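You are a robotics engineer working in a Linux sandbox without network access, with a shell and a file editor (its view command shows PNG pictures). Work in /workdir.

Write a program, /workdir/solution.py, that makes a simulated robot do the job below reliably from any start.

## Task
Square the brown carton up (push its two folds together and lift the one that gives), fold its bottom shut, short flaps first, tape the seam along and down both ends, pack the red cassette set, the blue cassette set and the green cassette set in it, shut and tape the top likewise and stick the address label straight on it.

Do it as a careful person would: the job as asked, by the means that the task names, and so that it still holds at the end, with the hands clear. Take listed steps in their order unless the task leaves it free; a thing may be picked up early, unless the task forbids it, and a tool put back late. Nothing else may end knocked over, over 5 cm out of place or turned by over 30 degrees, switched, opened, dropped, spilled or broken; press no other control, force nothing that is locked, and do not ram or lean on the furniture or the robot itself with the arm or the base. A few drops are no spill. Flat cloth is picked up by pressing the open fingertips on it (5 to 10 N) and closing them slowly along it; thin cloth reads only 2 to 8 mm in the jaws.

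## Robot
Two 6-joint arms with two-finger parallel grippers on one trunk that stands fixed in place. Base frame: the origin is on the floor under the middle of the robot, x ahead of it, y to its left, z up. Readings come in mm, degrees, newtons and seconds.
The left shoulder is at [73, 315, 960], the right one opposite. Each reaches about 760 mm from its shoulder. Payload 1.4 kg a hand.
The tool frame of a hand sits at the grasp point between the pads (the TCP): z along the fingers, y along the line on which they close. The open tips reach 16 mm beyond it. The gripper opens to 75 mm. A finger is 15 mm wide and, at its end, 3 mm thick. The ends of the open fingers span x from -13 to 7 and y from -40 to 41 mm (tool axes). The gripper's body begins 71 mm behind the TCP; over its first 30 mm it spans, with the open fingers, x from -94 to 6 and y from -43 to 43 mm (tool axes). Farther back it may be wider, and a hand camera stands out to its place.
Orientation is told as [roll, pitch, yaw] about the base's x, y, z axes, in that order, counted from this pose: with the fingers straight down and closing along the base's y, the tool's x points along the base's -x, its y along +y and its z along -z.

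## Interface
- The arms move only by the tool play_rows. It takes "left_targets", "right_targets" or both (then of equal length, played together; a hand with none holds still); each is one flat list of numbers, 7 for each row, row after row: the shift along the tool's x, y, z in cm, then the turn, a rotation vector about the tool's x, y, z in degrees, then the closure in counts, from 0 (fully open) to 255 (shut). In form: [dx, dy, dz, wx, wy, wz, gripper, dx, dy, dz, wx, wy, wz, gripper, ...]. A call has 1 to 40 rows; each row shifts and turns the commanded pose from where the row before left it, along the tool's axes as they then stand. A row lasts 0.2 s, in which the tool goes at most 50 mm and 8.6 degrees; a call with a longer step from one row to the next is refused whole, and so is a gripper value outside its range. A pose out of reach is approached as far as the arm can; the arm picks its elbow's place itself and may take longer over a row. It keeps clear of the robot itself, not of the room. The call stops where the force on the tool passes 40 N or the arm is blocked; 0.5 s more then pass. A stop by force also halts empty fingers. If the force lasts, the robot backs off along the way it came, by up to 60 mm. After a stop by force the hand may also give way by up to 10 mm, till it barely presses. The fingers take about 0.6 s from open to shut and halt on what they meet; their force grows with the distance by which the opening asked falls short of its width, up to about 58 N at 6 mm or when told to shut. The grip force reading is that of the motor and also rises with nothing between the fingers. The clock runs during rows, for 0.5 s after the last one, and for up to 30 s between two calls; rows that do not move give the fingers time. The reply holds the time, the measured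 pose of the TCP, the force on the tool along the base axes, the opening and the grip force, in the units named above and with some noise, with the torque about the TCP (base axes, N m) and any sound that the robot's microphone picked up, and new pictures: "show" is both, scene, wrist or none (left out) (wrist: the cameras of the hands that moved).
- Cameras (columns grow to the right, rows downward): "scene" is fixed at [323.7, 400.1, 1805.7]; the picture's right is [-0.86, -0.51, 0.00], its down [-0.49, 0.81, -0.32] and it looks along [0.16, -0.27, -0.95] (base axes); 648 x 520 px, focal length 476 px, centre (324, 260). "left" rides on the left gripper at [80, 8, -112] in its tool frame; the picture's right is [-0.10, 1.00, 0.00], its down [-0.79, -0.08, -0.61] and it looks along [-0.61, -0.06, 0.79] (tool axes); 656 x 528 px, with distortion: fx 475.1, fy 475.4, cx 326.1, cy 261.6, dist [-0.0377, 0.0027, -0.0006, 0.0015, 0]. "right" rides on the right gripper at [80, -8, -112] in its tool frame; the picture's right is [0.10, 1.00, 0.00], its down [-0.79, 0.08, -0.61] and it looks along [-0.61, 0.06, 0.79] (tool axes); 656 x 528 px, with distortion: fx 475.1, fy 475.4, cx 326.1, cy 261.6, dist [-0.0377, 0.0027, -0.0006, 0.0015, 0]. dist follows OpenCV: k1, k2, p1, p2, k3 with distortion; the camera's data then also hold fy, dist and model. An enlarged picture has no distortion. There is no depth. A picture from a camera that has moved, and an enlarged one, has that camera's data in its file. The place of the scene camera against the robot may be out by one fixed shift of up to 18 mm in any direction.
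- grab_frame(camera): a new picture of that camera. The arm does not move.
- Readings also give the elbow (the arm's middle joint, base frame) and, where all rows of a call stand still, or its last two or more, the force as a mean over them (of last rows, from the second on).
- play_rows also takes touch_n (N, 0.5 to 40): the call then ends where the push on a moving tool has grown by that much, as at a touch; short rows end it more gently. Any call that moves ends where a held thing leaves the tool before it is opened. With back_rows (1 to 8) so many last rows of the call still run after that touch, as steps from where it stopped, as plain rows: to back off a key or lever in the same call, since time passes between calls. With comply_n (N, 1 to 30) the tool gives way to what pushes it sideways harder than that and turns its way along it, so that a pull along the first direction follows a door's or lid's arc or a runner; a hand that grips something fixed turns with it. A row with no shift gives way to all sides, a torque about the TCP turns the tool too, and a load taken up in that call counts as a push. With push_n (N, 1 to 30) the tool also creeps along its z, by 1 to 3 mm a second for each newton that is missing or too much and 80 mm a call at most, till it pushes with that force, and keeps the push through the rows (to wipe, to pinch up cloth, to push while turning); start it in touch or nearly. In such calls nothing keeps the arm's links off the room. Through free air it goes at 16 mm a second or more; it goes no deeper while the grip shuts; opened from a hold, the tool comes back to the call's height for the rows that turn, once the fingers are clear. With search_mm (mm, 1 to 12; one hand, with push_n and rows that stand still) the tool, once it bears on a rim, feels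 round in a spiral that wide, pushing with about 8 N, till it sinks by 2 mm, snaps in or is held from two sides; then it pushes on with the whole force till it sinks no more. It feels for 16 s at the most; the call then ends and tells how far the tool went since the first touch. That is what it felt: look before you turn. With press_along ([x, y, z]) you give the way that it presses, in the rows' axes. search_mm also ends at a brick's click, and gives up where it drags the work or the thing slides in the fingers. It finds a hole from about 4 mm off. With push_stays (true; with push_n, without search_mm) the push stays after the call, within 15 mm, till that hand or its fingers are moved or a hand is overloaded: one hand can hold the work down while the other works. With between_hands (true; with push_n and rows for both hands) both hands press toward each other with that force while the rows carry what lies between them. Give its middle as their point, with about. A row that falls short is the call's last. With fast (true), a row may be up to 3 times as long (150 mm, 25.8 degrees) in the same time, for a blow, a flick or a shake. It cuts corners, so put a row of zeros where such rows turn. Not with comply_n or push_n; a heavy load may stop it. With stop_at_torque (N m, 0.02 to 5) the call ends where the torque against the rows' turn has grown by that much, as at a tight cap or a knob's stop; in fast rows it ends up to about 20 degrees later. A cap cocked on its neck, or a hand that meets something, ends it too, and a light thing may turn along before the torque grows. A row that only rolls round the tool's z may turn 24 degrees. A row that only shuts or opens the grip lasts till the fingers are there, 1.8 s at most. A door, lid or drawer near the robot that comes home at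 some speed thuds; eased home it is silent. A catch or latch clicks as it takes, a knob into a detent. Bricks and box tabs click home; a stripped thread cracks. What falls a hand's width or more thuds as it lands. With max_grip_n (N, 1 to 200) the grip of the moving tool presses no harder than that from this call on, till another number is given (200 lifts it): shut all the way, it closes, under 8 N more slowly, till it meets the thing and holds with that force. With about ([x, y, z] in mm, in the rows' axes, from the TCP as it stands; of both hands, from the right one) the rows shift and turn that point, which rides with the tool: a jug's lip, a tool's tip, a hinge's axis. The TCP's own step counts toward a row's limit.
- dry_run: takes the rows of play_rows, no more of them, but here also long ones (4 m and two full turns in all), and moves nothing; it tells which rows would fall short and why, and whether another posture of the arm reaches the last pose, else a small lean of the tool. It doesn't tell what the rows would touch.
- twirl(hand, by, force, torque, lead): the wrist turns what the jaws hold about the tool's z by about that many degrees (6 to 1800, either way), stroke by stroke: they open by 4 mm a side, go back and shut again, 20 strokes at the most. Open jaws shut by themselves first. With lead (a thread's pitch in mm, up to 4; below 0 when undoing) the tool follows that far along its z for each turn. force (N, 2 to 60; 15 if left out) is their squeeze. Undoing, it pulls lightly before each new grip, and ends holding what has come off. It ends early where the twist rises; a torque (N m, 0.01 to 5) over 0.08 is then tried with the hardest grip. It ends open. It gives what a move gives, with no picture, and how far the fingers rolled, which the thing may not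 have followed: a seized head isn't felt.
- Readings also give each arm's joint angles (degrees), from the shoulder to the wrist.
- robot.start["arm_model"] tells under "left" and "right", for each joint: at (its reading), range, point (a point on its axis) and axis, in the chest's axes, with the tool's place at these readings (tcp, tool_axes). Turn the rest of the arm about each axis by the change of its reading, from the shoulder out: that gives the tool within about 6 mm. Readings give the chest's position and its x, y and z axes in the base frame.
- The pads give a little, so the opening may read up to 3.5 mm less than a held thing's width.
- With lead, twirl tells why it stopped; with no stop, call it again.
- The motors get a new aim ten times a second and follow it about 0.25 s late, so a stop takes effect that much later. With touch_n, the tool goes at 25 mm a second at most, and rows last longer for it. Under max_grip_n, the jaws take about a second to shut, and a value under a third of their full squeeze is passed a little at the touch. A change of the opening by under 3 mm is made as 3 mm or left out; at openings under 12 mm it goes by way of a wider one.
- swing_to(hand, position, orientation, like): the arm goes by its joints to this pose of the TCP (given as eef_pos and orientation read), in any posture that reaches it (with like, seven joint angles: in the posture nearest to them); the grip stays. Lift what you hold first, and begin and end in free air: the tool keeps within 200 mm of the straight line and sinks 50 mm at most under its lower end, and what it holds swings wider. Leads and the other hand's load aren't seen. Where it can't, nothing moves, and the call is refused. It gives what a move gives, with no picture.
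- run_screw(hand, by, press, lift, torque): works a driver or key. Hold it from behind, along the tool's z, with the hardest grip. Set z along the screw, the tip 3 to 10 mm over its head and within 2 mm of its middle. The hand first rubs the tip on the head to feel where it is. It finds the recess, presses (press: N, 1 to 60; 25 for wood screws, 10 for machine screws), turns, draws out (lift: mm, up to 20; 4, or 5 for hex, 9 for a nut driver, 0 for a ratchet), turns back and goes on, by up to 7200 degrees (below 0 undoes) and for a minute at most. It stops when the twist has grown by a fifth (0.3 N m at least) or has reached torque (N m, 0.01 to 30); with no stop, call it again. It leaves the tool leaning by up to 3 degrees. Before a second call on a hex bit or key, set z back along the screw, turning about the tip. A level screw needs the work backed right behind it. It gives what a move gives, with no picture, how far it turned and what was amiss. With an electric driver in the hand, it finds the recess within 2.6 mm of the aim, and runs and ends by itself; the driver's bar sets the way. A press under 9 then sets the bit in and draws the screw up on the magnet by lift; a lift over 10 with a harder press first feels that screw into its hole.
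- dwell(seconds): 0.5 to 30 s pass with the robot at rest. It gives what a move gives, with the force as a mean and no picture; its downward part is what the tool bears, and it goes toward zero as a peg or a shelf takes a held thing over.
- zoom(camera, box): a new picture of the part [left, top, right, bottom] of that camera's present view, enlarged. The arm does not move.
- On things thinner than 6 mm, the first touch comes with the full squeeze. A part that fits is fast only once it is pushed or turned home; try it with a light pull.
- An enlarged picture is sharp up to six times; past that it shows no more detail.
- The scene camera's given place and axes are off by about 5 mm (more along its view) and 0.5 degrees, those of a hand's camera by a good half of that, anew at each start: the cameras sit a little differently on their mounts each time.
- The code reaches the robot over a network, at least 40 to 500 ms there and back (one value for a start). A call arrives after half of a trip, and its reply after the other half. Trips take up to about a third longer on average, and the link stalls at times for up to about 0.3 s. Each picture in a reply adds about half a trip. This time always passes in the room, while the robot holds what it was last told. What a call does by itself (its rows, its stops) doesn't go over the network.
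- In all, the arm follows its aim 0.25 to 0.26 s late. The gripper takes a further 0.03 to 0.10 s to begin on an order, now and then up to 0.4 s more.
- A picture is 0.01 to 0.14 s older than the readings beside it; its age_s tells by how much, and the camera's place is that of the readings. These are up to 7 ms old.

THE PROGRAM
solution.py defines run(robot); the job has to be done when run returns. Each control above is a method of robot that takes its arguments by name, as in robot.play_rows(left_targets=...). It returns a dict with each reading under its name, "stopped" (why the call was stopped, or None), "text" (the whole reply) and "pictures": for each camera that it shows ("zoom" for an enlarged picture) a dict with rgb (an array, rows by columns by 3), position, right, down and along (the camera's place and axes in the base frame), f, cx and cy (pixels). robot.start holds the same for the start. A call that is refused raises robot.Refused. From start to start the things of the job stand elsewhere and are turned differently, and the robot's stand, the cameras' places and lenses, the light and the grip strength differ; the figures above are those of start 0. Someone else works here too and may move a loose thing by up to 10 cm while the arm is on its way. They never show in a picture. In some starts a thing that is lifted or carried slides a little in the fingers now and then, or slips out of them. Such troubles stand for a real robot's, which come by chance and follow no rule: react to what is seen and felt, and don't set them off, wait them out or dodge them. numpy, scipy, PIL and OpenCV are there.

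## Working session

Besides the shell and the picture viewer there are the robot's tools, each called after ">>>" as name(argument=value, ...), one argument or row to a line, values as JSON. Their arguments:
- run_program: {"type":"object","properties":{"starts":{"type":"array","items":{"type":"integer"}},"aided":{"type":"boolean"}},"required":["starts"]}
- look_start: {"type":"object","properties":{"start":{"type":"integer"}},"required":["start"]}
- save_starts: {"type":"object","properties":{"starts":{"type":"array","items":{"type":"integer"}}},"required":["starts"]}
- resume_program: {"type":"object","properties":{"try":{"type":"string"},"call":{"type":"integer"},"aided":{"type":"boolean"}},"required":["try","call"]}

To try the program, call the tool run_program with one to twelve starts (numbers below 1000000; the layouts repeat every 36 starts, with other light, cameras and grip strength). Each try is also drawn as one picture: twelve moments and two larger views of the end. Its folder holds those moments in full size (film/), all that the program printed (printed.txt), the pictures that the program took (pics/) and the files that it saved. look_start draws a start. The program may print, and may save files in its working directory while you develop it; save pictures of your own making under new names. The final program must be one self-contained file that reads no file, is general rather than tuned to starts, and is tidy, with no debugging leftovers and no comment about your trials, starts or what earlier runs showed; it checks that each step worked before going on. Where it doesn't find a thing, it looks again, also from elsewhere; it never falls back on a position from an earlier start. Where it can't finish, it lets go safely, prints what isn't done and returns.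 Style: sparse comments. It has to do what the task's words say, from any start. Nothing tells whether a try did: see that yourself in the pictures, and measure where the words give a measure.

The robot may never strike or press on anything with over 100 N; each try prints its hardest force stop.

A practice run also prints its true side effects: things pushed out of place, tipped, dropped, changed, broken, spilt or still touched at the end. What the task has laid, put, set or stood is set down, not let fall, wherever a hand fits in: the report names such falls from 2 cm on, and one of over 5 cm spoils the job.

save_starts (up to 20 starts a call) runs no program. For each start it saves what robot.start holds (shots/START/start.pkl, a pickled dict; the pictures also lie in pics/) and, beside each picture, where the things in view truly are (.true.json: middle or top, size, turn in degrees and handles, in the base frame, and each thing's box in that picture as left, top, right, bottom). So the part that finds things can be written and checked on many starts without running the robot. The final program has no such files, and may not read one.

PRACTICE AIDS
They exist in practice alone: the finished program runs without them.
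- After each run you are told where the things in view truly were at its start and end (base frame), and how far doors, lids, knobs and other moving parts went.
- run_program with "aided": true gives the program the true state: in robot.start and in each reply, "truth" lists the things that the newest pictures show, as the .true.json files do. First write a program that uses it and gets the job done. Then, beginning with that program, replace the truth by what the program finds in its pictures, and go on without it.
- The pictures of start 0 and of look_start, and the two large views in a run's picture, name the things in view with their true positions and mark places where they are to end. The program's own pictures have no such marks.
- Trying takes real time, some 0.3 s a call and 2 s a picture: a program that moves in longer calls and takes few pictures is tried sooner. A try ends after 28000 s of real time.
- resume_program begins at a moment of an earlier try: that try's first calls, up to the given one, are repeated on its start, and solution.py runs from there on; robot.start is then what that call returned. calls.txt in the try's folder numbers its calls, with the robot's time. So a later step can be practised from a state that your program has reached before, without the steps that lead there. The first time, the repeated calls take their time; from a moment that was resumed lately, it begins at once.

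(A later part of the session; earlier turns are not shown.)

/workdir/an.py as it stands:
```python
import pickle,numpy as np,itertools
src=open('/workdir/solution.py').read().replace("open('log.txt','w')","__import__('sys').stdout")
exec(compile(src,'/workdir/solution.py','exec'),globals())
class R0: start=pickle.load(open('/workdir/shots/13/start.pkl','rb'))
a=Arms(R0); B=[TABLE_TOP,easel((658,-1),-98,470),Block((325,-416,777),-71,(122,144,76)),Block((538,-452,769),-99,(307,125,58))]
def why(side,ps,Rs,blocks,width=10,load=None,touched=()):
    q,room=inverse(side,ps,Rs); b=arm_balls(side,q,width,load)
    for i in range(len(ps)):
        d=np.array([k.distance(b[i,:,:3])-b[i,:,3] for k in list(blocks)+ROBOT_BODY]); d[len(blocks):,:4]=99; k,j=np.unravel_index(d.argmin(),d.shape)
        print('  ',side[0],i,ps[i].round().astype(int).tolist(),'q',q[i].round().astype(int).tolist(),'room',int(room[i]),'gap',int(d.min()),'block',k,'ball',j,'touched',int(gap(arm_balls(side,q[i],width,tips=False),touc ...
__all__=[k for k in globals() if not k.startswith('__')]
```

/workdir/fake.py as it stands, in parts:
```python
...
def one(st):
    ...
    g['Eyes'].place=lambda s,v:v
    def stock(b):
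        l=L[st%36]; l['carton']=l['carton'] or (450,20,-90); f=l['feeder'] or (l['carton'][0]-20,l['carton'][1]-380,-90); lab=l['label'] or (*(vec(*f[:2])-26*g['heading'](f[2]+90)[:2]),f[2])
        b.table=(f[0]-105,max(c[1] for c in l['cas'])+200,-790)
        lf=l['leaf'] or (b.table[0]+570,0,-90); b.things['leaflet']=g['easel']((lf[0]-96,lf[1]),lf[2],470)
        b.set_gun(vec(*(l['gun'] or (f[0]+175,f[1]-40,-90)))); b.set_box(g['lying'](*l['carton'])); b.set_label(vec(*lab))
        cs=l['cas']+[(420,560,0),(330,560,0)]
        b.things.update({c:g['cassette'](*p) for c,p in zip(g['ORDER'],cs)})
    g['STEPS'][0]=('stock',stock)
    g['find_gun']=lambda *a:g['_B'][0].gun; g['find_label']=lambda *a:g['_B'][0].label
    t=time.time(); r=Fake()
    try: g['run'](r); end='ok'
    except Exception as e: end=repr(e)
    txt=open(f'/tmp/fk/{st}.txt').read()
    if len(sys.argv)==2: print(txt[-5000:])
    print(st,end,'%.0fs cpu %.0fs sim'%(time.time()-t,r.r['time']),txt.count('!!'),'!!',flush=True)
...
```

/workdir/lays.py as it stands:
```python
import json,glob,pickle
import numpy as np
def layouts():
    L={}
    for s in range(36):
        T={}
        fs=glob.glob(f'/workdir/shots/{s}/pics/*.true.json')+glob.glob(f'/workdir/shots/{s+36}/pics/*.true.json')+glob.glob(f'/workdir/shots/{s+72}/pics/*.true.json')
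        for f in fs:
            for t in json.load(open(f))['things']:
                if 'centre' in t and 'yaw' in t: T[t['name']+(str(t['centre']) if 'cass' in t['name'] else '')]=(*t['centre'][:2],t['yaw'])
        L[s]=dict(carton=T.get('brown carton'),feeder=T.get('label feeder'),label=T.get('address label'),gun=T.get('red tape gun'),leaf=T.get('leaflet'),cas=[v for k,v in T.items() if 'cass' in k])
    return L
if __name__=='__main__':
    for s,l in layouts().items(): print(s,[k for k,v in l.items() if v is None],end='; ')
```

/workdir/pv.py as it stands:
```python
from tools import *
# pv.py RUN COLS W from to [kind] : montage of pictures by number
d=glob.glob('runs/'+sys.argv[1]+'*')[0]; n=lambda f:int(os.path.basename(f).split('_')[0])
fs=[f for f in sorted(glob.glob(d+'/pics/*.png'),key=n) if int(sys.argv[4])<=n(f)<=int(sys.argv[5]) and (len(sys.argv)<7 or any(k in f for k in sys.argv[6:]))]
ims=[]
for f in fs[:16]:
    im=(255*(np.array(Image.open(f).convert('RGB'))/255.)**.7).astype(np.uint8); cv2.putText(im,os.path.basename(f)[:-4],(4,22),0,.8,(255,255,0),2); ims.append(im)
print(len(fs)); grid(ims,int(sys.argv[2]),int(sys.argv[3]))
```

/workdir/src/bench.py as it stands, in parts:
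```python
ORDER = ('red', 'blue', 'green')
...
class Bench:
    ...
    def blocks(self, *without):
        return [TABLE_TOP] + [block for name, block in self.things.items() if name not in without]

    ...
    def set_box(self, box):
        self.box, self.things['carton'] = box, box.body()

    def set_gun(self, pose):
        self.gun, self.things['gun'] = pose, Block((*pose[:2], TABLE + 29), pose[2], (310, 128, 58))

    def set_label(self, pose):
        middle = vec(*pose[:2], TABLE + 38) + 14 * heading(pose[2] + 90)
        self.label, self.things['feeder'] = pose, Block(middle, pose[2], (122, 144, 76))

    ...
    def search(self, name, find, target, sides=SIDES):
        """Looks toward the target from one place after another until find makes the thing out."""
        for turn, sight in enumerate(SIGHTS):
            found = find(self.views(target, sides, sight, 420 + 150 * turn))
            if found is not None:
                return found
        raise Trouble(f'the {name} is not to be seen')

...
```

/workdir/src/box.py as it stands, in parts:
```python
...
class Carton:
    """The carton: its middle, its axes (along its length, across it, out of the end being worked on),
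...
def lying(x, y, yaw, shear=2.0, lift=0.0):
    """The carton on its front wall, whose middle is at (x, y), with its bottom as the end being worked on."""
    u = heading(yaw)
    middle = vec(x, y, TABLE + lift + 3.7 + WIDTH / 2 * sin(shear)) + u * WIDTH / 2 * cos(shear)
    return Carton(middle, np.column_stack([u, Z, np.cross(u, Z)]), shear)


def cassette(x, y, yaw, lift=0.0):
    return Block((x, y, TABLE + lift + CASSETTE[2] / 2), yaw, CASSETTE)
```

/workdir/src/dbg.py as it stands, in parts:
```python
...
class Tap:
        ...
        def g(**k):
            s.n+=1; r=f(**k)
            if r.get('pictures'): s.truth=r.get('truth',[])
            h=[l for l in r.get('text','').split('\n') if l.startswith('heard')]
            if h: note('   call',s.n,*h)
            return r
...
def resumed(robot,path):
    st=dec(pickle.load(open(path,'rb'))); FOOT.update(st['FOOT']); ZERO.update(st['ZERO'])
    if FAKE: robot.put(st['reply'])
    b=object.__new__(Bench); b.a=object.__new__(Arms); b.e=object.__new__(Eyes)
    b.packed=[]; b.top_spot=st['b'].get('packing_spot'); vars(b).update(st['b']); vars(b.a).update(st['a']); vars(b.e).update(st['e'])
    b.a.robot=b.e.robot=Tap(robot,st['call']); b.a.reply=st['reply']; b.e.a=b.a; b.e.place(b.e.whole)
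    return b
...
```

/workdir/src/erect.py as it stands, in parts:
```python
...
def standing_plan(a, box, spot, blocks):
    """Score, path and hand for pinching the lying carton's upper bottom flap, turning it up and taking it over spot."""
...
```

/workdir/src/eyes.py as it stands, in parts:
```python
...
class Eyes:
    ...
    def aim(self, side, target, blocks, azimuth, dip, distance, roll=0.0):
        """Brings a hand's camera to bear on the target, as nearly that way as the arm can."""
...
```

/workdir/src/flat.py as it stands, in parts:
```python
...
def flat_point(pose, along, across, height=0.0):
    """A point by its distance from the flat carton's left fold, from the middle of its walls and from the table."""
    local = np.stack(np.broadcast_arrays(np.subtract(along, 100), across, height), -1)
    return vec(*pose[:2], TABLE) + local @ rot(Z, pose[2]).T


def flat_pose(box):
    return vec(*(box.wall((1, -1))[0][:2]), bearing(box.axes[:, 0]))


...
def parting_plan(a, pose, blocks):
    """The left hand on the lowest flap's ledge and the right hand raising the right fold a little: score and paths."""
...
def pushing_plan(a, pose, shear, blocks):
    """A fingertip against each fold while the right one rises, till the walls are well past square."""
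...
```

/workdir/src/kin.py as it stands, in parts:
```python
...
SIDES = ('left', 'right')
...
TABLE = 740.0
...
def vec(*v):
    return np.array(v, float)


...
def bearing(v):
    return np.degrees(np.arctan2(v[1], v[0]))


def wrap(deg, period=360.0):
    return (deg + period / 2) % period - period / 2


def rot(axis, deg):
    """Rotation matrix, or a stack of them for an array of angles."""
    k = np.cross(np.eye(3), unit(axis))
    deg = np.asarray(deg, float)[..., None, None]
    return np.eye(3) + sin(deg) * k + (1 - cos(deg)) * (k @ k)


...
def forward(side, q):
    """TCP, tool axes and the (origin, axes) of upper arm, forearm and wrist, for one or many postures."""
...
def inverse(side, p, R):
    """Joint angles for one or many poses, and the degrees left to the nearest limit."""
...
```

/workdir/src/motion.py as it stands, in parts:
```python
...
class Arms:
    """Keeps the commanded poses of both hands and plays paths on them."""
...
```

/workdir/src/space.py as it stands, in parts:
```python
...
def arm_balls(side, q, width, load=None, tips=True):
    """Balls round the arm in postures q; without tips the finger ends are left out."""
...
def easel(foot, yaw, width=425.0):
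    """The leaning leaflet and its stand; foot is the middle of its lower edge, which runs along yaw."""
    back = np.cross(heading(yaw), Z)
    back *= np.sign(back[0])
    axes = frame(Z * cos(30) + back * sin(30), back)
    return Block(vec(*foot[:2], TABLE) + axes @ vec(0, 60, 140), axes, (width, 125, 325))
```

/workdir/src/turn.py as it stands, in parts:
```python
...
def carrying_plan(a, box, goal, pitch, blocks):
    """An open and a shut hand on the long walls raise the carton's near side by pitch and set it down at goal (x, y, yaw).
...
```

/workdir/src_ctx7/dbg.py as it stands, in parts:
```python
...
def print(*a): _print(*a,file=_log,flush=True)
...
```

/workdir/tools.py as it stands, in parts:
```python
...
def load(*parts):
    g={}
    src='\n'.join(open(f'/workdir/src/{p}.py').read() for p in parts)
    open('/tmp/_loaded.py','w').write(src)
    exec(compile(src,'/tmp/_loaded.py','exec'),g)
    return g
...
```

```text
truly, at the start (base frame, mm): brown carton middle [478.0, 142.0, 742.0], turned -105.0 degrees; cassette set middle [486.0, 301.0, 776.0], turned 6.0 degrees; brown carton inside top [437.0, 153.0, 813.0], turned -105.0 degrees; cassette set middle [508.0, 391.0, 776.0], turned -14.0 degrees; cassette set middle [370.0, 483.0, 776.0], turned 64.0 degrees; address label middle [374.0, -157.0, 815.0], turned -112.0 degrees; brown carton back bottom flap middle [361.0, 29.0, 751.0], turned to 0.0 degrees (shut 90.0, open 0.0); brown carton left bottom flap middle [408.0, 192.0, 748.0], turned to 0.0 degrees (shut 90.0, open 0.0); brown carton back wall middle [442.0, 7.0, 751.0], turned to 178.0 degrees (shut 90.0, open 0.0); brown carton front bottom flap middle [397.0, 164.0, 742.0], turned to 0.0 degrees (shut 90.0, open 0.0);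 label feeder middle [398.0, -166.0, 777.0], turned -112.0 degrees; brown carton left wall middle [486.0, 171.0, 748.0], turned to 2.0 degrees (shut 90.0, open 0.0); brown carton back top flap middle [523.0, -14.0, 751.0], turned to 0.0 degrees (shut 90.0, open 0.0); brown carton left top flap middle [563.0, 151.0, 748.0], turned to 0.0 degrees (shut 90.0, open 0.0); brown carton front top flap middle [559.0, 121.0, 742.0], turned to 0.0 degrees (shut 90.0, open 0.0)
truly, at the end (base frame, mm): brown carton middle [478.0, 142.0, 742.0], turned -105.0 degrees; cassette set middle [486.0, 301.0, 776.0], turned 6.0 degrees; brown carton inside top [437.0, 153.0, 813.0], turned -105.0 degrees; cassette set middle [357.0, 644.0, 776.0], turned 44.0 degrees; cassette set middle [378.0, 545.0, 776.0], turned 45.0 degrees; address label middle [374.0, -157.0, 815.0], turned -112.0 degrees
truly, parts that move: brown carton back bottom flap turns from 90 (shut) to 0 (open) degrees: 0 at the start, 0 to 0 on the way, 0 at the end; brown carton left bottom flap turns from 90 (shut) to 0 (open) degrees: 0 at the start, 0 to 0 on the way, 0 at the end; brown carton back wall turns from 90 (shut) to 0 (open) degrees: 178 at the start, 178 to 178 on the way, 178 at the end; brown carton front bottom flap turns from 90 (shut) to 0 (open) degrees: 0 at the start, 0 to 0 on the way, 0 at the end; brown carton left wall turns from 90 (shut) to 0 (open) degrees: 2 at the start, 2 to 2 on the way, 2 at the end; brown carton back top flap turns from 90 (shut) to 0 (open) degrees: 0 at the start, 0 to 0 on the way, 0 at the end; brown carton left top flap turns from 90 (shut) to 0 (open) degrees: 0 at the start, 0 to 0 on the way, 0 at the end; brown carton front top flap turns from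 90 (shut) to 0 (open) degrees: 0 at the start, 0 to 0 on the way, 0 at the end

start 7: the program ran to its end; ended at 214 s after 114 calls; force stops 0; side effects: none; picture: runs/076_start7/film.png
truly, at the start (base frame, mm): cassette set middle [532.0, 156.0, 776.0], turned -6.0 degrees; brown carton inside top [488.0, -45.0, 814.0], turned -97.0 degrees; cassette set middle [611.0, 258.0, 776.0], turned -171.0 degrees; cassette set middle [463.0, 408.0, 776.0], turned -111.0 degrees; address label middle [419.0, -389.0, 815.0], turned -112.0 degrees; label feeder middle [443.0, -398.0, 777.0], turned -112.0 degrees; brown carton left bottom flap middle [454.0, -10.0, 748.0], turned to 0.0 degrees (shut 90.0, open 0.0); brown carton front bottom flap middle [446.0, -40.0, 742.0], turned to 0.0 degrees (shut 90.0, open 0.0); brown carton right bottom flap middle [431.0, -209.0, 744.0], turned to -0.0 degrees (shut 90.0, open 0.0); brown carton left wall middle [533.0, -19.0, 748.0], turned to 2.0 degrees (shut 90.0, open 0.0); brown carton back bottom flap middle [431.0, -179.0, 750.0], turned to 0.0 degrees (shut 90.0, open 0.0); brown carton back wall middle [514.0, -188.0, 750.0], turned to 178.0 degrees (shut 90.0, open 0.0); brown carton left top flap middle [613.0, -28.0, 748.0], turned to 0.0 degrees (shut 90.0, open 0.0); brown carton front top flap middle [613.0, -59.0, 742.0], turned to 0.0 degrees (shut 90.0, open 0.0)
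truly, at the end (base frame, mm): brown carton middle [530.0, -49.0, 742.0], turned -97.0 degrees; cassette set middle [532.0, 156.0, 776.0], turned -6.0 degrees; brown carton inside top [488.0, -45.0, 814.0], turned -97.0 degrees; cassette set middle [480.0, 530.0, 776.0], turned -180.0 degrees; cassette set middle [463.0, 408.0, 776.0], turned -111.0 degrees; address label middle [419.0, -389.0, 815.0], turned -112.0 degrees; label feeder middle [443.0, -398.0, 777.0], turned -112.0 degrees
truly, parts that move: brown carton left bottom flap turns from 90 (shut) to 0 (open) degrees: 0 at the start, 0 to 0 on the way, 0 at the end; brown carton front bottom flap turns from 90 (shut) to 0 (open) degrees: 0 at the start, 0 to 0 on the way, 0 at the end; brown carton right bottom flap turns from 90 (shut) to 0 (open) degrees: -0 at the start, -0 to -0 on the way, -0 at the end; brown carton left wall turns from 90 (shut) to 0 (open) degrees: 2 at the start, 2 to 2 on the way, 2 at the end; brown carton back bottom flap turns from 90 (shut) to 0 (open) degrees: 0 at the start, 0 to 0 on the way, 0 at the end; brown carton back wall turns from 90 (shut) to 0 (open) degrees: 178 at the start, 178 to 178 on the way, 178 at the end; brown carton left top flap turns from 90 (shut) to 0 (open) degrees: 0 at the start, 0 to 0 on the way, 0 at the end; brown carton front top flap turns from 90 (shut) to 0 (open) degrees: 0 at the start, 0 to 0 on the way, 0 at the end

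start 8: the program ran to its end; ended at 562 s after 345 calls; force stops 0; side effects: none; picture: runs/076_start8/film.png
truly, at the start (base frame, mm): brown carton middle [465.0, 146.0, 742.0], turned -150.0 degrees; cassette set middle [276.0, 320.0, 776.0], turned -85.0 degrees; brown carton inside top [444.0, 182.0, 813.0], turned -150.0 degrees; cassette set middle [501.0, 380.0, 776.0], turned 121.0 degrees; cassette set middle [346.0, 448.0, 776.0], turned -25.0 degrees; address label middle [339.0, -298.0, 815.0], turned -114.0 degrees; brown carton right wall middle [317.0, 60.0, 744.0], turned to 2.0 degrees (shut 90.0, open 0.0); brown carton back wall middle [344.0, 76.0, 751.0], turned to 178.0 degrees (shut 90.0, open 0.0); brown carton right top flap middle [358.0, -9.0, 744.0], turned to -0.0 degrees (shut 90.0, open 0.0); brown carton back top flap middle [386.0, 3.0, 751.0], turned to 0.0 degrees (shut 90.0, open 0.0); brown carton right bottom flap middle [278.0, 130.0, 744.0], turned to -0.0 degrees (shut 90.0, open 0.0); brown carton back bottom flap middle [302.0, 148.0, 751.0], turned to 0.0 degrees (shut 90.0, open 0.0); brown carton front bottom flap middle [423.0, 218.0, 742.0], turned to 0.0 degrees (shut 90.0, open 0.0); brown carton left bottom flap middle [451.0, 230.0, 748.0], turned to 0.0 degrees (shut 90.0, open 0.0); brown carton left wall middle [491.0, 161.0, 748.0], turned to 2.0 degrees (shut 90.0, open 0.0); brown carton front top flap middle [507.0, 73.0, 742.0], turned to 0.0 degrees (shut 90.0, open 0.0)
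truly, at the end (base frame, mm): brown carton middle [504.0, 114.0, 859.0], turned 150.0 degrees; cassette set middle [276.0, 320.0, 776.0], turned -85.0 degrees; brown carton inside top [469.0, 52.0, 901.0], turned 150.0 degrees; cassette set middle [408.0, 574.0, 776.0], turned 180.0 degrees; cassette set middle [358.0, 501.0, 776.0], turned 0.0 degrees; address label middle [339.0, -298.0, 815.0], turned -114.0 degrees; brown carton back bottom flap middle [445.0, 13.0, 931.0], turned to 47.3 degrees (shut 90.0, open 0.0); brown carton back wall middle [432.0, -10.0, 859.0], turned to 90.6 degrees (shut 90.0, open 0.0); brown carton right bottom flap middle [410.0, 85.0, 905.0], turned to 86.9 degrees (shut 90.0, open 0.0); brown carton left bottom flap middle [526.0, 20.0, 906.0], turned to 86.0 degrees (shut 90.0, open 0.0); brown carton front bottom flap middle [493.0, 95.0, 935.0], turned to 38.1 degrees (shut 90.0, open 0.0); brown carton right wall middle [379.0, 102.0, 859.0], turned to 89.4 degrees (shut 90.0, open 0.0); brown carton left wall middle [557.0, 2.0, 859.0], turned to 89.4 degrees (shut 90.0, open 0.0); brown carton back top flap middle [432.0, -10.0, 775.0], turned to 0.7 degrees (shut 90.0, open 0.0); label feeder middle [363.0, -309.0, 777.0], turned -114.0 degrees; brown carton right top flap middle [380.0, 102.0, 779.0], turned to 0.5 degrees (shut 90.0, open 0.0)
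truly, parts that move: brown carton right wall turns from 90 (shut) to 0 (open) degrees: 2 at the start, 2 to 122.2 on the way, 89.4 at the end; brown carton back wall turns from 90 (shut) to 0 (open) degrees: 178 at the start, 57.8 to 178 on the way, 90.6 at the end; brown carton right top flap turns from 90 (shut) to 0 (open) degrees: -0 at the start, -0.1 to 0.5 on the way, 0.5 at the end; brown carton back top flap turns from 90 (shut) to 0 (open) degrees: 0 at the start, 0 to 1.7 on the way, 0.7 at the end; brown carton right bottom flap turns from 90 (shut) to 0 (open) degrees: -0 at the start, -1.5 to 101.2 on the way, 86.9 at the end; brown carton back bottom flap turns from 90 (shut) to 0 (open) degrees: 0 at the start, -16.5 to 86.5 on the way, 47.3 at the end; brown carton front bottom flap turns from 90 (shut) to 0 (open) degrees: 0 at the start, -1.1 to 75.4 on the way, 38.1 at the end; brown carton left bottom flap turns from 90 (shut) to 0 (open) degrees: 0 at the start, 0 to 99.4 on the way, 86 at the end

start 9: the program ran to its end; ended at 573 s after 338 calls; force stops 0; side effects: none; picture: runs/076_start9/film.png
truly, at the start (base frame, mm): brown carton middle [380.0, 98.0, 742.0], turned -86.0 degrees; cassette set middle [518.0, 291.0, 776.0], turned -29.0 degrees; brown carton inside top [338.0, 96.0, 813.0], turned -86.0 degrees; cassette set middle [512.0, 481.0, 776.0], turned 123.0 degrees; cassette set middle [387.0, 351.0, 776.0], turned -68.0 degrees; address label middle [349.0, -262.0, 815.0], turned -87.0 degrees; brown carton back bottom flap middle [306.0, -47.0, 751.0], turned to 0.0 degrees (shut 90.0, open 0.0); brown carton front bottom flap middle [296.0, 93.0, 742.0], turned to 0.0 degrees (shut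 90.0, open 0.0); brown carton left bottom flap middle [298.0, 123.0, 748.0], turned to 0.0 degrees (shut 90.0, open 0.0); brown carton back wall middle [390.0, -41.0, 751.0], turned to 178.0 degrees (shut 90.0, open 0.0); brown carton left wall middle [378.0, 129.0, 748.0], turned to 2.0 degrees (shut 90.0, open 0.0); brown carton back top flap middle [473.0, -35.0, 751.0], turned to 0.0 degrees (shut 90.0, open 0.0); brown carton left top flap middle [458.0, 134.0, 748.0], turned to 0.0 degrees (shut 90.0, open 0.0); brown carton front top flap middle [464.0, 104.0, 742.0], turned to 0.0 degrees (shut 90.0, open 0.0); label feeder middle [375.0, -261.0, 777.0], turned -87.0 degrees
truly, at the end (base frame, mm): brown carton middle [457.0, 174.0, 742.0], turned -91.0 degrees; cassette set middle [365.0, 673.0, 776.0], turned -1.0 degrees; brown carton inside top [415.0, 175.0, 814.0], turned -91.0 degrees; cassette set middle [485.0, 496.0, 776.0], turned 179.0 degrees; cassette set middle [360.0, 548.0, 776.0], turned -90.0 degrees; address label middle [349.0, -262.0, 815.0], turned -87.0 degrees; brown carton left bottom flap middle [377.0, 206.0, 748.0], turned to 0.4 degrees (shut 90.0, open 0.0); brown carton back bottom flap middle [371.0, 36.0, 750.0], turned to 0.5 degrees (shut 90.0, open 0.0); brown carton front bottom flap middle [373.0, 176.0, 742.0], turned to -0.0 degrees (shut 90.0, open 0.0); brown carton right wall middle [454.0, 4.0, 744.0], turned to 2.0 degrees (shut 90.0, open 0.0); brown carton back wall middle [455.0, 34.0, 751.0], turned to 178.0 degrees (shut 90.0, open 0.0); brown carton left wall middle [457.0, 204.0, 748.0], turned to 2.0 degrees (shut 90.0, open 0.0); brown carton right top flap middle [534.0, 3.0, 744.0], turned to -0.1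 degrees (shut 90.0, open 0.0); label feeder middle [375.0, -261.0, 777.0], turned -87.0 degrees; brown carton back top flap middle [539.0, 33.0, 750.0], turned to 0.5 degrees (shut 90.0, open 0.0); brown carton left top flap middle [537.0, 203.0, 748.0], turned to 0.4 degrees (shut 90.0, open 0.0)
truly, parts that move: brown carton back bottom flap turns from 90 (shut) to 0 (open) degrees: 0 at the start, 0 to 0.7 on the way, 0.5 at the end; brown carton front bottom flap turns from 90 (shut) to 0 (open) degrees: 0 at the start, 0 to 0 on the way, -0 at the end; brown carton left bottom flap turns from 90 (shut) to 0 (open) degrees: 0 at the start, 0 to 0.5 on the way, 0.4 at the end; brown carton back wall turns from 90 (shut) to 0 (open) degrees: 178 at the start, 178 to 178 on the way, 178 at the end; brown carton left wall turns from 90 (shut) to 0 (open) degrees: 2 at the start, 2 to 2 on the way, 2 at the end; brown carton back top flap turns from 90 (shut) to 0 (open) degrees: 0 at the start, 0 to 0.6 on the way, 0.5 at the end; brown carton left top flap turns from 90 (shut) to 0 (open) degrees: 0 at the start, 0 to 0.5 on the way, 0.4 at the end; brown carton front top flap turns from 90 (shut) to 0 (open) degrees: 0 at the start, 0 to 0 on the way, 0 at the end

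start 10: the program ran to its end; ended at 742 s after 458 calls; force stops 0; side effects: none; picture: runs/076_start10/film.png
truly, at the start (base frame, mm): brown carton middle [515.0, 100.0, 742.0], turned -90.0 degrees; cassette set middle [570.0, 335.0, 776.0], turned 9.0 degrees; brown carton inside top [473.0, 100.0, 813.0], turned -90.0 degrees; cassette set middle [392.0, 260.0, 776.0], turned 41.0 degrees; cassette set middle [571.0, 432.0, 776.0], turned 152.0 degrees; address label middle [455.0, -280.0, 815.0], turned -90.0 degrees; brown carton back bottom flap middle [431.0, -40.0, 751.0], turned to 0.0 degrees (shut 90.0, open 0.0); brown carton right bottom flap middle [435.0, -70.0, 744.0], turned to -0.0 degrees (shut 90.0, open 0.0); brown carton front bottom flap middle [431.0, 100.0, 742.0], turned to 0.0 degrees (shut 90.0, open 0.0); brown carton left bottom flap middle [435.0, 130.0, 748.0], turned to 0.0 degrees (shut 90.0, open 0.0); brown carton back wall middle [515.0, -40.0, 751.0], turned to 178.0 degrees (shut 90.0, open 0.0); brown carton left wall middle [515.0, 130.0, 748.0], turned to 2.0 degrees (shut 90.0, open 0.0); label feeder middle [481.0, -280.0, 777.0], turned -90.0 degrees; brown carton back top flap middle [599.0, -40.0, 751.0], turned to 0.0 degrees (shut 90.0, open 0.0); brown carton front top flap middle [599.0, 100.0, 742.0], turned to 0.0 degrees (shut 90.0, open 0.0); brown carton left top flap middle [595.0, 130.0, 748.0], turned to 0.0 degrees (shut 90.0, open 0.0)
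truly, at the end (base frame, mm): brown carton middle [449.0, -102.0, 859.0], turned -39.0 degrees; cassette set middle [474.0, 531.0, 776.0], turned 1.0 degrees; brown carton inside top [495.0, -46.0, 901.0], turned -39.0 degrees; cassette set middle [399.0, 604.0, 776.0], turned 1.0 degrees; cassette set middle [502.0, 453.0, 776.0], turned -180.0 degrees; address label middle [455.0, -280.0, 815.0], turned -90.0 degrees; brown carton front bottom flap middle [466.0, -81.0, 931.0], turned to 48.3 degrees (shut 90.0, open 0.0); brown carton left bottom flap middle [444.0, -5.0, 905.0], turned to 87.2 degrees (shut 90.0, open 0.0); brown carton right bottom flap middle [547.0, -88.0, 905.0], turned to 86.4 degrees (shut 90.0, open 0.0); brown carton back bottom flap middle [528.0, -9.0, 935.0], turned to 38.6 degrees (shut 90.0, open 0.0); brown carton left wall middle [417.0, 18.0, 859.0], turned to 89.2 degrees (shut 90.0, open 0.0); brown carton right wall middle [574.0, -111.0, 859.0], turned to 89.2 degrees (shut 90.0, open 0.0); brown carton front top flap middle [450.0, -101.0, 775.0], turned to 0.9 degrees (shut 90.0, open 0.0); label feeder middle [481.0, -280.0, 777.0], turned -90.0 degrees; brown carton back wall middle [542.0, 8.0, 859.0], turned to 90.8 degrees (shut 90.0, open 0.0); brown carton left top flap middle [417.0, 18.0, 779.0], turned to 0.0 degrees (shut 90.0, open 0.0)
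truly, parts that move: brown carton back bottom flap turns from 90 (shut) to 0 (open) degrees: 0 at the start, -13.5 to 75.8 on the way, 38.6 at the end; brown carton right bottom flap turns from 90 (shut) to 0 (open) degrees: -0 at the start, -0.1 to 98.9 on the way, 86.4 at the end; brown carton front bottom flap turns from 90 (shut) to 0 (open) degrees: 0 at the start, -1.6 to 88 on the way, 48.3 at the end; brown carton left bottom flap turns from 90 (shut) to 0 (open) degrees: 0 at the start, -1.5 to 102.8 on the way, 87.2 at the end; brown carton back wall turns from 90 (shut) to 0 (open) degrees: 178 at the start, 63 to 178 on the way, 90.8 at the end; brown carton left wall turns from 90 (shut) to 0 (open) degrees: 2 at the start, 2 to 117 on the way, 89.2 at the end; brown carton back top flap turns from 90 (shut) to 0 (open) degrees: 0 at the start, 0 to 3 on the way, 1.2 at the end; brown carton front top flap turns from 90 (shut) to 0 (open) degrees: 0 at the start, 0 to 3.7 on the way, 0.9 at the end

start 11: the program ran to its end; ended at 579 s after 338 calls; force stops 0; side effects: none; picture: runs/076_start11/film.png
truly, at the start (base frame, mm): brown carton middle [497.0, 55.0, 742.0], turned -79.0 degrees; cassette set middle [456.0, 328.0, 776.0], turned -143.0 degrees; brown carton inside top [456.0, 47.0, 813.0], turned -79.0 degrees; cassette set middle [584.0, 310.0, 776.0], turned 128.0 degrees; cassette set middle [626.0, 459.0, 776.0], turned -24.0 degrees; address label middle [397.0, -278.0, 815.0], turned -88.0 degrees; label feeder middle [423.0, -277.0, 777.0], turned -88.0 degrees; brown carton right bottom flap middle [453.0, -127.0, 744.0], turned to -0.0 degrees (shut 90.0, open 0.0); red tape gun middle [638.0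, -336.0, 769.0], turned -103.0 degrees; brown carton back bottom flap middle [443.0, -99.0, 751.0], turned to 0.0 degrees (shut 90.0, open 0.0)
truly, at the end (base frame, mm): brown carton middle [455.0, -99.0, 859.0], turned -39.0 degrees; cassette set middle [447.0, 455.0, 776.0], turned -179.0 degrees; brown carton inside top [500.0, -43.0, 901.0], turned -39.0 degrees; cassette set middle [469.0, 531.0, 776.0], turned -180.0 degrees; cassette set middle [629.0, 466.0, 776.0], turned -22.0 degrees; address label middle [397.0, -278.0, 815.0], turned -88.0 degrees; brown carton front bottom flap middle [471.0, -79.0, 932.0], turned to 46.2 degrees (shut 90.0, open 0.0); brown carton left bottom flap middle [449.0, -2.0, 905.0], turned to 86.7 degrees (shut 90.0, open 0.0); brown carton right bottom flap middle [552.0, -85.0, 906.0], turned to 86.0 degrees (shut 90.0, open 0.0); brown carton back bottom flap middle [532.0, -6.0, 935.0], turned to 39.5 degrees (shut 90.0, open 0.0); brown carton left wall middle [422.0, 21.0, 859.0], turned to 89.5 degrees (shut 90.0, open 0.0); brown carton right wall middle [579.0, -108.0, 859.0], turned to 89.5 degrees (shut 90.0, open 0.0); label feeder middle [423.0, -277.0, 777.0], turned -88.0 degrees; brown carton front top flap middle [455.0, -98.0, 775.0], turned to 0.6 degrees (shut 90.0, open 0.0); brown carton back wall middle [547.0, 12.0, 859.0], turned to 90.5 degrees (shut 90.0, open 0.0); brown carton left top flap middle [422.0, 21.0, 779.0], turned to 0.4 degrees (shut 90.0, open 0.0)
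truly, parts that move: brown carton right bottom flap turns from 90 (shut) to 0 (open) degrees: -0 at the start, -0.1 to 97.9 on the way, 86 at the end; brown carton back bottom flap turns from 90 (shut) to 0 (open) degrees: 0 at the start, -12.6 to 75.3 on the way, 39.5 at the end; brown carton left top flap turns from 90 (shut) to 0 (open) degrees: 0 at the start, 0 to 0.5 on the way, 0.4 at the end; brown carton front top flap turns from 90 (shut) to 0 (open) degrees: 0 at the start, 0 to 3.9 on the way, 0.6 at the end; brown carton left wall turns from 90 (shut) to 0 (open) degrees: 2 at the start, 2 to 118.8 on the way, 89.5 at the end; brown carton back top flap turns from 90 (shut) to 0 (open) degrees: 0 at the start, -0.4 to 2.6 on the way, 1.5 at the end; brown carton back wall turns from 90 (shut) to 0 (open) degrees: 178 at the start, 61.2 to 178 on the way, 90.5 at the end; brown carton left bottom flap turns from 90 (shut) to 0 (open) degrees: 0 at the start, -1.5 to 99.7 on the way, 86.7 at the end
```

```bash
cd /workdir; cat > ends.sh <<'E'
#!/bin/bash
# ends.sh RUN [N] : last step and trouble of each start of a run
cd /workdir; for d in $(ls -d runs/$1* | sort -V); do echo "${d#*start}: $(grep '^>>' $d/log.txt | tail -1 | cut -c4-) | $(grep -A30 'Traceback\|File "sol' $d/log.txt | grep -o 'in [a-z_<>]*$' | cut -c4- | tr '\n' ' ')| $(grep -E '(Trouble|Error|Blocked|Slipped|Refused)[^ ]*:' $d/log.txt | tail -1 | sed 's/<run_path>.//') | stops $(grep -c '^STOP' $d/log.txt)"; done | cut -c1-230
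E
chmod +x ends.sh; ./ends.sh 076; for s in 2 5; do echo; grep -n 'pick\|put\|STOP\|heard\|bring\|resync' runs/076_start$s/log.txt | head -14| sed 's/[][(),]/ /g; s/\. / /g; s/  */ /g' | cut -c1-150; done
```

```text
0: 2 make room | run make_room bring_carton | Trouble: the carton does not get to where it can be opened | stops 0
1: 2 make room | make_room bring_carton stage move_cassette pick_cassette | Trouble: the blue cassette set is out of reach | stops 0
2: 2 make room | run make_room bring_carton slide travel_both | Trouble: the arms cannot both get to their places | stops 0
3: 7 tape the bottom | travel_path run tape take_gun reach travel_path | Trouble: the right arm cannot get to its place | stops 1
4: 12 stick the label on | |  | stops 1
5: 8 turn it over | run turn_over carry_box travel_both | Trouble: the arms cannot both get to their places | stops 0
6: 2 make room | run make_room bring_carton stage | Trouble: there is no room for the red cassette set | stops 1
7: 2 make room | run make_room bring_carton stage | Trouble: there is no room for the red cassette set | stops 0
8: 7 tape the bottom | travel_path run tape take_gun reach travel_path | Trouble: the right arm cannot get to its place | stops 0
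9: 2 make room | run make_room bring_carton | Trouble: the carton does not get to where it can be opened | stops 0
10: 7 tape the bottom | travel_path run tape take_gun reach travel_path | Trouble: the right arm cannot get to its place | stops 0
11: 7 tape the bottom | travel_path run tape take_gun reach travel_path | Trouble: the right arm cannot get to its place | stops 0

2:resync left 0.3 0.8 -2.2 1.5 0.4 0.8 
3:resync left -0.3 -1.3 2.8 -2 0.3 -1.4 
4:resync left 2.4 -1.3 1.4 -1.5 0.5 3.5 
11:bring 341 59.4 -83 450 150 -90 15 blue red 
12:pick blue 0 0 0 26 0 0 -1 15.0 15.0
13:resync left 0.1 0.4 -1.7 0.6 0.3 0.2 
14: call 114 heard: crack
15:put -0.5 -1.3 -2.1 32.2
16:pick red 0 0 0 26 0 0 -1 15.0 15.0
17:put -0.16 0.16 0.23 35.5
24: bring_carton b 
26: File "solution.py" line 1504 in bring_carton

8:bring 437.1 30.7 -2.8 450 210 -90 31 green blue red 
9:pick green 0 0 0 26 0 0 -1 15.0 15.0
10:put 0.2 -0.7 -3 33.4
11:pick blue 4 0 0 26 0 0 -1 13.8 13.6
12: call 121 heard: crack
13:put -0.3 -0.2 -3.6 32.9
14:pick red 0 0 0 26 0 0 -1 15.0 15.0
15:put 0.4 -0.9 -3.9 35.1
19:bring 412.2 162.4 -62.6 450 210 -90 11 
23:bring 454.8 205.1 -90.2 454.8 205.1 -90.2 3 
26:bring 454.8 205.1 -90.2 454.8 205.1 -90.2 3 
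33:bring 460.1 214.1 -88.9 450 210 -90 3 
37:bring 452.4 210.5 -89.9 450 210 -90 3 
41:bring 451.9 210 -90 450 210 -90 3 
```

```bash
cd /workdir
sed -n '113,115p' runs/076_start2/calls.txt | cut -c1-260; ls runs/076_start2; grep -h 'heard' runs/076*/log.txt | sed 's/call [0-9]* //' | sort | uniq -c; grep -h 'STOP\|REACH' runs/076*/log.txt | cut -c1-170; grep -A40 '>> 12' runs/076_start4/log.txt | grep -v 'span\|lift\|moved\|squeezed\|half\|carried\|best'| sed 's/[][(),]/ /g; s/\. / /g; s/  */ /g' | cut -c1-150 | head -5;  tail -14 runs/076_start4/log.txt | sed 's/[][(),]/ /g; s/\. / /g; s/  */ /g' | cut -c1-150
```

```text
113 211.7 s play_rows
114 212.7 s play_rows
115 214.4 s play_rows
calls.txt
ck_0.pkl
ck_1.pkl
film
film.png
log.txt
pics
printed.txt
solution.py
views.pkl
      2    heard: crack
     18    heard: rip
      2    heard: rip, rip
      1    heard: rip, rip, rip, rip
      2    heard: rip, rip, rip, rip, rip
      1    heard: rip, snap, rip
      3    heard: snap
STOP 340.9 stopped in row 2 (left hand): the force on the tool passed its limit at 41 N (the readings are from after the stop); the commanded pose is now the measured one
STOP 1465.0 stopped in row 6 (right hand): the held thing left the tool; the commanded pose is now the measured one
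STOP 216.6 stopped in row 2 (left hand): the held thing left the tool; the commanded pose is now the measured one
>> 12 stick the label on
label grip 11.0 60 0 1 
carry 12.6 498.7 -72.8 790 489.1 -55.2 789.2 0.23 -0.95 -0.21 0.45 0.86 -0.22 
 seen 495.5 -59.8 790 -24.8 90.2 90.1 89.9 87.5 92.4 | W 89.1 Bb:90 Fb:90 Bt:90 Ft:90 Lt:90 Rt:90 501.5 -57.5 790 155.0 90 
carry 11.8 495.5 -59.8 790 487 -46.6 789.2 0.32 -0.93 -0.18 0.2 0.95 -0.22 
label grip 11.0 60 0 1 
label 364.6 -416.8 -102.5 362.6 -414.3 -102.5 369.0 -415.0 815.0 -102.0 
 #922 open tip 309 -402.3 808.7 369.0 -415.0 815.0 -102.0 0 -0.3 0.9 -1.3 31.9
 #926 pinched tip 316.4 -404.1 812.2 369.0 -415.0 816.0 -102.0 0 5.8 -0.2 3.2 10.8
 #928 peeled tip 377.9 -416.6 944.9 400.0 -421.0 902.0 -103.0 66 -2.1 0.3 0.5 0.2
lay 8.0 450.7 -52.3 937.3 0.78 0.28 -0.56 
 lift -1.4 84.1 
in hand -0.3 6.6 -0.4 -6.6 -0.5 -0.5 79.6 496.6 -36.8 899 498.0 -35.0 898.0 -70.0 45 
 #941 hover tip 456.5 -52.6 927.5 494.0 -38.0 900.0 -70.0 41 0.9 0.2 1.3 0.2
 #943 down tip 439.5 -58 849.2 489.0 -42.0 848.0 -70.0 0 -1.6 -1.5 -5.4 0.2
 #946 laid tip 381.8 -78.2 881.1 487.0 -42.0 840.0 -70.0 0 -0.4 -1.5 -1.2 10.3
 lift -0.8 92.1 
label lies 483.2 -44.9 -70 480.3 -43.5 -70.2 100.0 474 -20.1 789.2 19.6 487.0 -42.0 840.0 -70.0 0 
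== checkpoint 12 call 958 t 1876.3 cpu 142.8
```

```bash
cd /workdir; cat > /tmp/t.py <<'E'
import sys,io,contextlib; sys.path.insert(0,'/workdir')
from an import *
import glob,time
from lays import layouts
L=layouts(); i=lambda v:np.round(v).astype(int).tolist()
for s in range(12):
    b=resumed(R0,f'/workdir/runs/076_start{s}/ck_0.pkl'); lf=b.things['leaflet']; foot=lf.middle-lf.axes@vec(0,60,140)
    print(s,'T',i(b.table),'leaf',i(foot[:2]),i(bearing(lf.axes[:,0])),'gun',i(b.gun),'lab',i(b.label),'box',i(flat_pose(b.box)),'err',i(flat_pose(b.box)-(L[s]['carton'] or 0)),[i((*b.things[c].middle[:2],wrap(bearing(b.things[c].axes[:,0]),180))) for c in ORDER])
E
OMP_NUM_THREADS=1 python3 /tmp/t.py | tr -d ','
```

```text
0 T [328 740 -680] leaf [801 21] -90 gun [654 -305 -85] lab [453 -281 -90] box [512 98 -90] err [-3 -2 0] [[438 302 75] [547 342 -8] [496 451 10]]
1 T [332 495 -850] leaf [783 -282] -89 gun [669 -603 -98] lab [447 -555 -78] box [511 -179 -76] err [5 -1 0] [[368 -212 -78] [669 13 -77] [517 108 45]]
2 T [192 740 -605] leaf [652 -25] -75 gun [506 -301 -91] lab [293 -288 -76] box [339 61 -84] err [7 -1 -1] [[301 253 15] [423 361 10] [344 497 56]]
3 T [272 685 -730] leaf [700 53] -72 gun [600 -365 -96] lab [350 -321 -75] box [402 79 -81] err [-7 -1 0] [[416 222 0] [479 310 -8] [549 418 -31]]
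4 T [228 635 -610] leaf [661 45] -83 gun [563 -432 -96] lab [365 -417 -102] box [402 -98 17] err [-4 -2 0] [[501 119 15] [517 191 -2] [320 308 41]]
5 T [232 670 -730] leaf [730 48] -84 gun [564 -361 -95] lab [363 -202 -102] box [438 32 -3] err [1 -1 0] [[433 240 -8] [543 327 85] [379 377 80]]
6 T [288 795 -630] leaf [725 171] -86 gun [617 -266 -93] lab [385 -151 -111] box [490 148 -105] err [12 6 0] [[495 307 6] [518 398 -13] [379 488 64]]
7 T [338 640 -770] leaf [842 -14] -86 gun [675 -430 -71] lab [426 -393 -112] box [539 -54 -97] err [539 -54 -97] [[538 152 -6] [617 254 10] [471 404 69]]
8 T [238 740 -680] leaf [744 -17] -93 gun [569 -269 -102] lab [345 -299 -114] box [471 145 -150] err [6 -1 0] [[283 319 -86] [507 379 -59] [352 447 -26]]
9 T [272 745 -675] leaf [701 5] -72 gun [553 -306 -90] lab [344 -259 -86] box [372 102 -86] err [-8 4 0] [[507 294 -28] [500 485 -56] [375 354 -67]]
10 T [322 735 -685] leaf [794 14] -90 gun [643 -311 -87] lab [448 -284 -90] box [510 95 -91] err [-5 -5 -1] [[565 330 8] [388 256 40] [568 427 -29]]
11 T [322 650 -690] leaf [795 130] -90 gun [626 -346 -104] lab [391 -285 -88] box [494 46 -79] err [-3 -9 0] [[456 321 37] [583 301 -52] [626 450 -25]]
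```

```bash
cd /workdir; for s in 0 9; do echo; grep  'bring\|slide\|moved\|seen' runs/076_start$s/log.txt | head -13| sed 's/|.*//; s/[][(),]/ /g; s/\. / /g; s/  */ /g' | cut -c1-120; done; for s in 3 4 5 8 10 11; do echo $s $(grep -c '^slide' runs/076_start$s/log.txt) $(grep '^part\|^push\|^stand\|^square\|^spot\|^strip\|^first\|^carry' runs/076_start$s/log.txt | cut -d' ' -f1,2 | tr '\n' ' '); done
```

```text
 seen 510.8 29.6 746.9 -90.4 2.6 0 0 0 0 
bring 511.3 99.5 -90.4 510 120 -90 3 blue red 
slide 13.7 511.3 99.5 -90.4 510 120 -90 
moved? 0.16 0.22 0.9 0.09 91.6 1790
 seen 507.1 43 747.5 -90.5 3.1 0 0 0 0 
bring 507.8 112.9 -90.5 510 120 -90 3 
slide 13.7 507.8 112.9 -90.5 510 120 -90 
moved? -0.3 1.6 2.1 0.4 93.6 1400
 seen 508.1 42.4 746.3 -90.7 2.1 0 0 0 0 
bring 508.9 112.3 -90.7 510 120 -90 3 
slide 13.7 508.9 112.3 -90.7 510 120 -90 
moved? 0 3.3 1.7 -0.3 95.2 1250
 seen 507.1 46 747.3 -90.5 2.9 0 0 0 0 

 seen 377.2 31.9 747.2 -85.6 2.9 0 0 0 0 
bring 371.8 101.6 -85.6 450 180 -90 11 blue green red 
slide 13.7 371.8 101.6 -85.6 450 180 -90 
moved? 0 1.5 -1.4 0.1 98.2 1660
 seen 446 105.5 747.8 -90.1 3.3 0 0 0 0 
bring 446 175.4 -90.1 450 180 -90 3 
slide 13.7 446 175.4 -90.1 450 180 -90 
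moved? -0.3 1.4 0.5 0 100.0 1440
 seen 446.1 106.5 747.5 -90.3 3.1 0 0 0 0 
bring 446.5 176.4 -90.3 450 180 -90 3 
slide 13.7 446.5 176.4 -90.3 450 180 -90 
moved? -0.5 1.2 -0.1 0.4 100.0 1800
 seen 447.2 106.8 747.1 -90.4 2.8 0 0 0 0 
3 1 spot 8 part 5.2 push 8.5 stand 10.0 square 10.6 first 5.9
4 2 spot 8 part 8.2 push 14.0 stand 10.0 square 6.9 first 5.9 strip True carry 6.8 carry 10.3 carry 5.7 spot 8 carry 8.9 carry 15.0 carry 15.0 carry 15.0 carry 15.0 square 14.7 first 5.1 strip True carry 12.6 carry 11.8 carry 0.1
5 5 spot 8 part 3.7 push 2.6 stand 10.0 square 8.1 first 3.3 strip True carry -0.2
8 2 spot 6.1 part 6.4 push 9.7 stand 10.0 square 6.1 first 4.8
10 6 spot 8 part 1.6 push 3.5 stand 10.0 square 10.7 first 5.9
11 2 spot 8 part 1.8 push 0.8 stand 10.0 square 10.1 first 5.9
```

```bash
cd /workdir; cat > mklay.py <<'E'
import sys; sys.path.insert(0,'/workdir')
from an import *
import glob,re
from lays import layouts
L=layouts(); T=pickle.load(open('tables.pkl','rb')); out={}
for s in range(36):
    fs=[f for f in sorted(glob.glob('/workdir/runs/*_start*/ck_0.pkl')) if int(re.search(r'start(\d+)',f)[1])%36==s]
    if fs:
        b=resumed(R0,fs[-1]); lf=b.things['leaflet']; foot=lf.middle-lf.axes@vec(0,60,140)
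        out[s]=dict(real=True,table=b.table,leaf=(*foot[:2],bearing(lf.axes[:,0])),gun=b.gun,label=b.label,flat=flat_pose(b.box),cas=[(*b.things[c].middle[:2],bearing(b.things[c].axes[:,0])) for c in ORDER])
    else:
        l=L[s]; lab=l['label'] or (295,-320,-90); flat=l['carton'] or (415,50,-90); near=T[s][0] if T[s][0]>150 else round((lab[0]-115+flat[0]-175)/2)
        out[s]=dict(real=False,table=(near,max(c[1] for c in l['cas'])+235,-720),leaf=(near+460,flat[1]-60,-85),gun=l['gun'] or (near+325,min(lab[1]-35,flat[1]-390),-92),label=lab,flat=flat,cas=l['cas'])
pickle.dump(out,open('/workdir/layouts.pkl','wb')); print([s for s in out if out[s]['real']])
E
OMP_NUM_THREADS=1 python3 mklay.py
python3 - <<'E'
s=open('/workdir/fake.py').read()
i=s.index("        l=L[st%36]"); j=s.index("    g['STEPS'][0]")
s=s[:i]+"""        l=L[st%36]; b.table=l['table']; b.things['leaflet']=g['easel'](l['leaf'][:2],l['leaf'][2],470)
        b.set_gun(vec(*l['gun'])); b.set_box(g['lying'](*l['flat'])); b.set_label(vec(*l['label']))
        b.things.update({c:g['cassette'](*p) for c,p in zip(g['ORDER'],l['cas'])})
"""+s[j:]
s=s.replace("from lays import layouts\nL=layouts()","L=pickle.load(open('/workdir/layouts.pkl','rb'))")
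open('/workdir/fake.py','w').write(s)
s=open('/workdir/an.py').read()
s=s.replace("__all__","""LAY=pickle.load(open('/workdir/layouts.pkl','rb'))
def bench(st):
    l=LAY[st]; b=object.__new__(Bench); b.a=Arms(R0); b.things={}; b.packed=[]; b.table=l['table']; b.things['leaflet']=easel(l['leaf'][:2],l['leaf'][2],470)
    b.set_gun(vec(*l['gun'])); b.set_box(lying(*l['flat'])); b.set_label(vec(*l['label'])); b.things.update({c:cassette(*p) for c,p in zip(ORDER,l['cas'])})
    for s in SIDES: b.a.aim[s]=forward(s,vec(-40,-5,88,75,90,0))[:2]
    b.spot=Carton((485,-50,859),-40); return b
I=lambda v:np.round(v).astype(int).tolist()
__all__""")
open('/workdir/an.py','w').write(s)
E
cat > /tmp/t.py <<'E'
import sys; sys.path.insert(0,'/workdir')
from an import *
import time
b=bench(0); fixed=b.blocks('carton',*ORDER); ys=range(60,301,40)
for yaw in (-105,-90,-75):
  print(yaw,list(ys))
  for x in (420,450,480,510,540):
    print(' ',x,[(int(parting_plan(b.a,vec(x,y,yaw),fixed)[0]),int(pushing_plan(b.a,vec(x,y,yaw),12,fixed)[0]),int(standing_plan(b.a,lying(x,y,yaw,65),b.spot,fixed)[0])) for y in ys])
E
OMP_NUM_THREADS=1 python3 /tmp/t.py | tr -d ','
```

```text
[0, 1, 2, 3, 4, 5, 6, 7, 8, 9, 10, 11, 13]
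-105 [60 100 140 180 220 260 300]
  420 [(-14 13 10) (-14 8 10) (-14 -1 10) (0 -14 10) (-5 -22 10) (-8 -25 10) (-7 -20 10)]
  450 [(5 2 10) (5 -10 10) (4 -15 10) (2 -19 10) (0 -22 10) (-1 -27 10) (-1 -30 10)]
  480 [(8 -12 10) (8 -16 10) (8 -21 10) (9 -27 10) (7 -33 10) (5 -28 10) (5 -29 9)]
  510 [(0 -27 10) (4 -31 10) (4 -35 10) (10 -39 10) (10 -34 10) (9 -29 10) (9 -32 9)]
  540 [(-12 -42 10) (3 -45 10) (4 -45 10) (10 -40 10) (10 -35 10) (10 -35 9) (10 -45 7)]
-90 [60 100 140 180 220 260 300]
  420 [(-12 12 10) (-12 14 10) (-12 14 10) (-12 13 10) (-12 7 10) (-1 -7 10) (-6 -15 10)]
  450 [(-1 11 10) (0 14 10) (3 13 10) (9 11 10) (7 -2 10) (4 -16 10) (0 -20 10)]
  480 [(-2 11 10) (-14 13 10) (3 13 10) (10 1 10) (9 -12 10) (9 -20 10) (6 -22 10)]
  510 [(-3 9 10) (-15 11 10) (3 2 10) (10 -9 10) (10 -22 10) (10 -24 10) (10 -34 9)]
  540 [(-3 2 10) (-13 -3 10) (3 -10 10) (7 -20 10) (9 -29 10) (10 -36 10) (10 -40 9)]
-75 [60 100 140 180 220 260 300]
  420 [(-22 14 10) (-14 14 10) (0 13 10) (0 10 10) (0 -2 10) (0 -16 10) (0 -31 10)]
  450 [(-3 12 10) (-13 13 10) (-7 12 10) (9 0 10) (10 -12 10) (10 -26 10) (9 -36 10)]
  480 [(-12 7 10) (-11 11 10) (-2 0 10) (0 -10 10) (10 -22 10) (10 -36 10) (10 -38 10)]
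  510 [(-7 -8 10) (-4 -1 10) (-3 -11 10) (-3 -21 10) (10 -33 10) (10 -43 10) (9 -40 9)]
  540 [(-19 -5 10) (-17 -13 10) (-11 -23 10) (-7 -33 10) (3 -45 10) (9 -45 10) (9 -42 10)]
```

```bash
cd /workdir; grep -h '^part\|^push' runs/076*/log.txt | sed 's/[][(),]/ /g; s/  */ /g'; cat > /tmp/t.py <<'E'
import sys; sys.path.insert(0,'/workdir')
from an import *
b=bench(13); fixed=b.blocks('carton',*ORDER)
def ext(side,ps,Rs,w,o,A):
    B=arm_balls(side,inverse(side,ps,Rs)[0],w).reshape(-1,4); B=B[B[:,2]-B[:,3]<TABLE+80]; l=(B[:,:3]-o)@A
    return I((l-B[:,3:]).min(0)[:2]),I((l+B[:,3:]).max(0)[:2])
for pose in vec(465,70,-90),vec(450,180,-90):
    o=flat_point(pose,0,0); A=rot(Z,pose[2])
    s,pl=parting_plan(b.a,pose,fixed); print('part',[ext(k,*pl[k],75*(k=='left'),o,A) for k in SIDES])
    s,pl,_=pushing_plan(b.a,pose,12,fixed); print('push',[ext(k,*pl[k],0,o,A) for k in SIDES])
for under,z,pitch in ((0,859,90),(90,790,0)):
    box=Carton((455,10,z),0,under=[under]*4,folds=[90-under]*4); pl=carrying_plan(b.a,box,(455,10,0),pitch,fixed)[1]; print('carry',[ext(k,*pl[k],48,box.middle,np.eye(3)) for k in SIDES])
E
OMP_NUM_THREADS=1 python3 /tmp/t.py | tr -d ','
```

```text
part 1.6 0.5 0.5 -0.71 0.77 0. -0.64 
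push 3.5 -0. -0.31 -0.95 0.34 -0. -0.94 
part 1.8 0.5 0.5 -0.71 0.77 -0. -0.64 
push 0.8 0.01 -0.31 -0.95 0.34 0.01 -0.94 
part 5.2 0.37 0.6 -0.71 0.72 -0.02 -0.69 
push 8.5 -0.01 -0.31 -0.95 0.34 -0.01 -0.94 
part 8.2 0.35 0.61 -0.71 0.72 0. -0.69 
push 14.0 -0. -0.31 -0.95 0.17 -0. -0.98 
part 3.7 0.5 0.5 -0.71 0.72 -0. -0.69 
push 2.6 0. -0.31 -0.95 0.34 0. -0.94 
part 6.4 0.4 0.59 -0.71 0.72 -0.05 -0.69 
push 9.7 -0. -0.31 -0.95 0.34 -0. -0.94 
part [([89 -215] [195 -58]) ([319 -179] [459 29])]
push [([-197 -109] [-2 138]) ([310 -19] [365 32])]
part [([89 -210] [195 -54]) ([320 -167] [455 47])]
push [([-210 -109] [-2 133]) ([310 -30] [365 24])]
carry [([-52 117] [101 321]) ([-40 -274] [68 -209])]
carry [([-77 75] [50 278]) ([-77 -278] [50 -75])]
```

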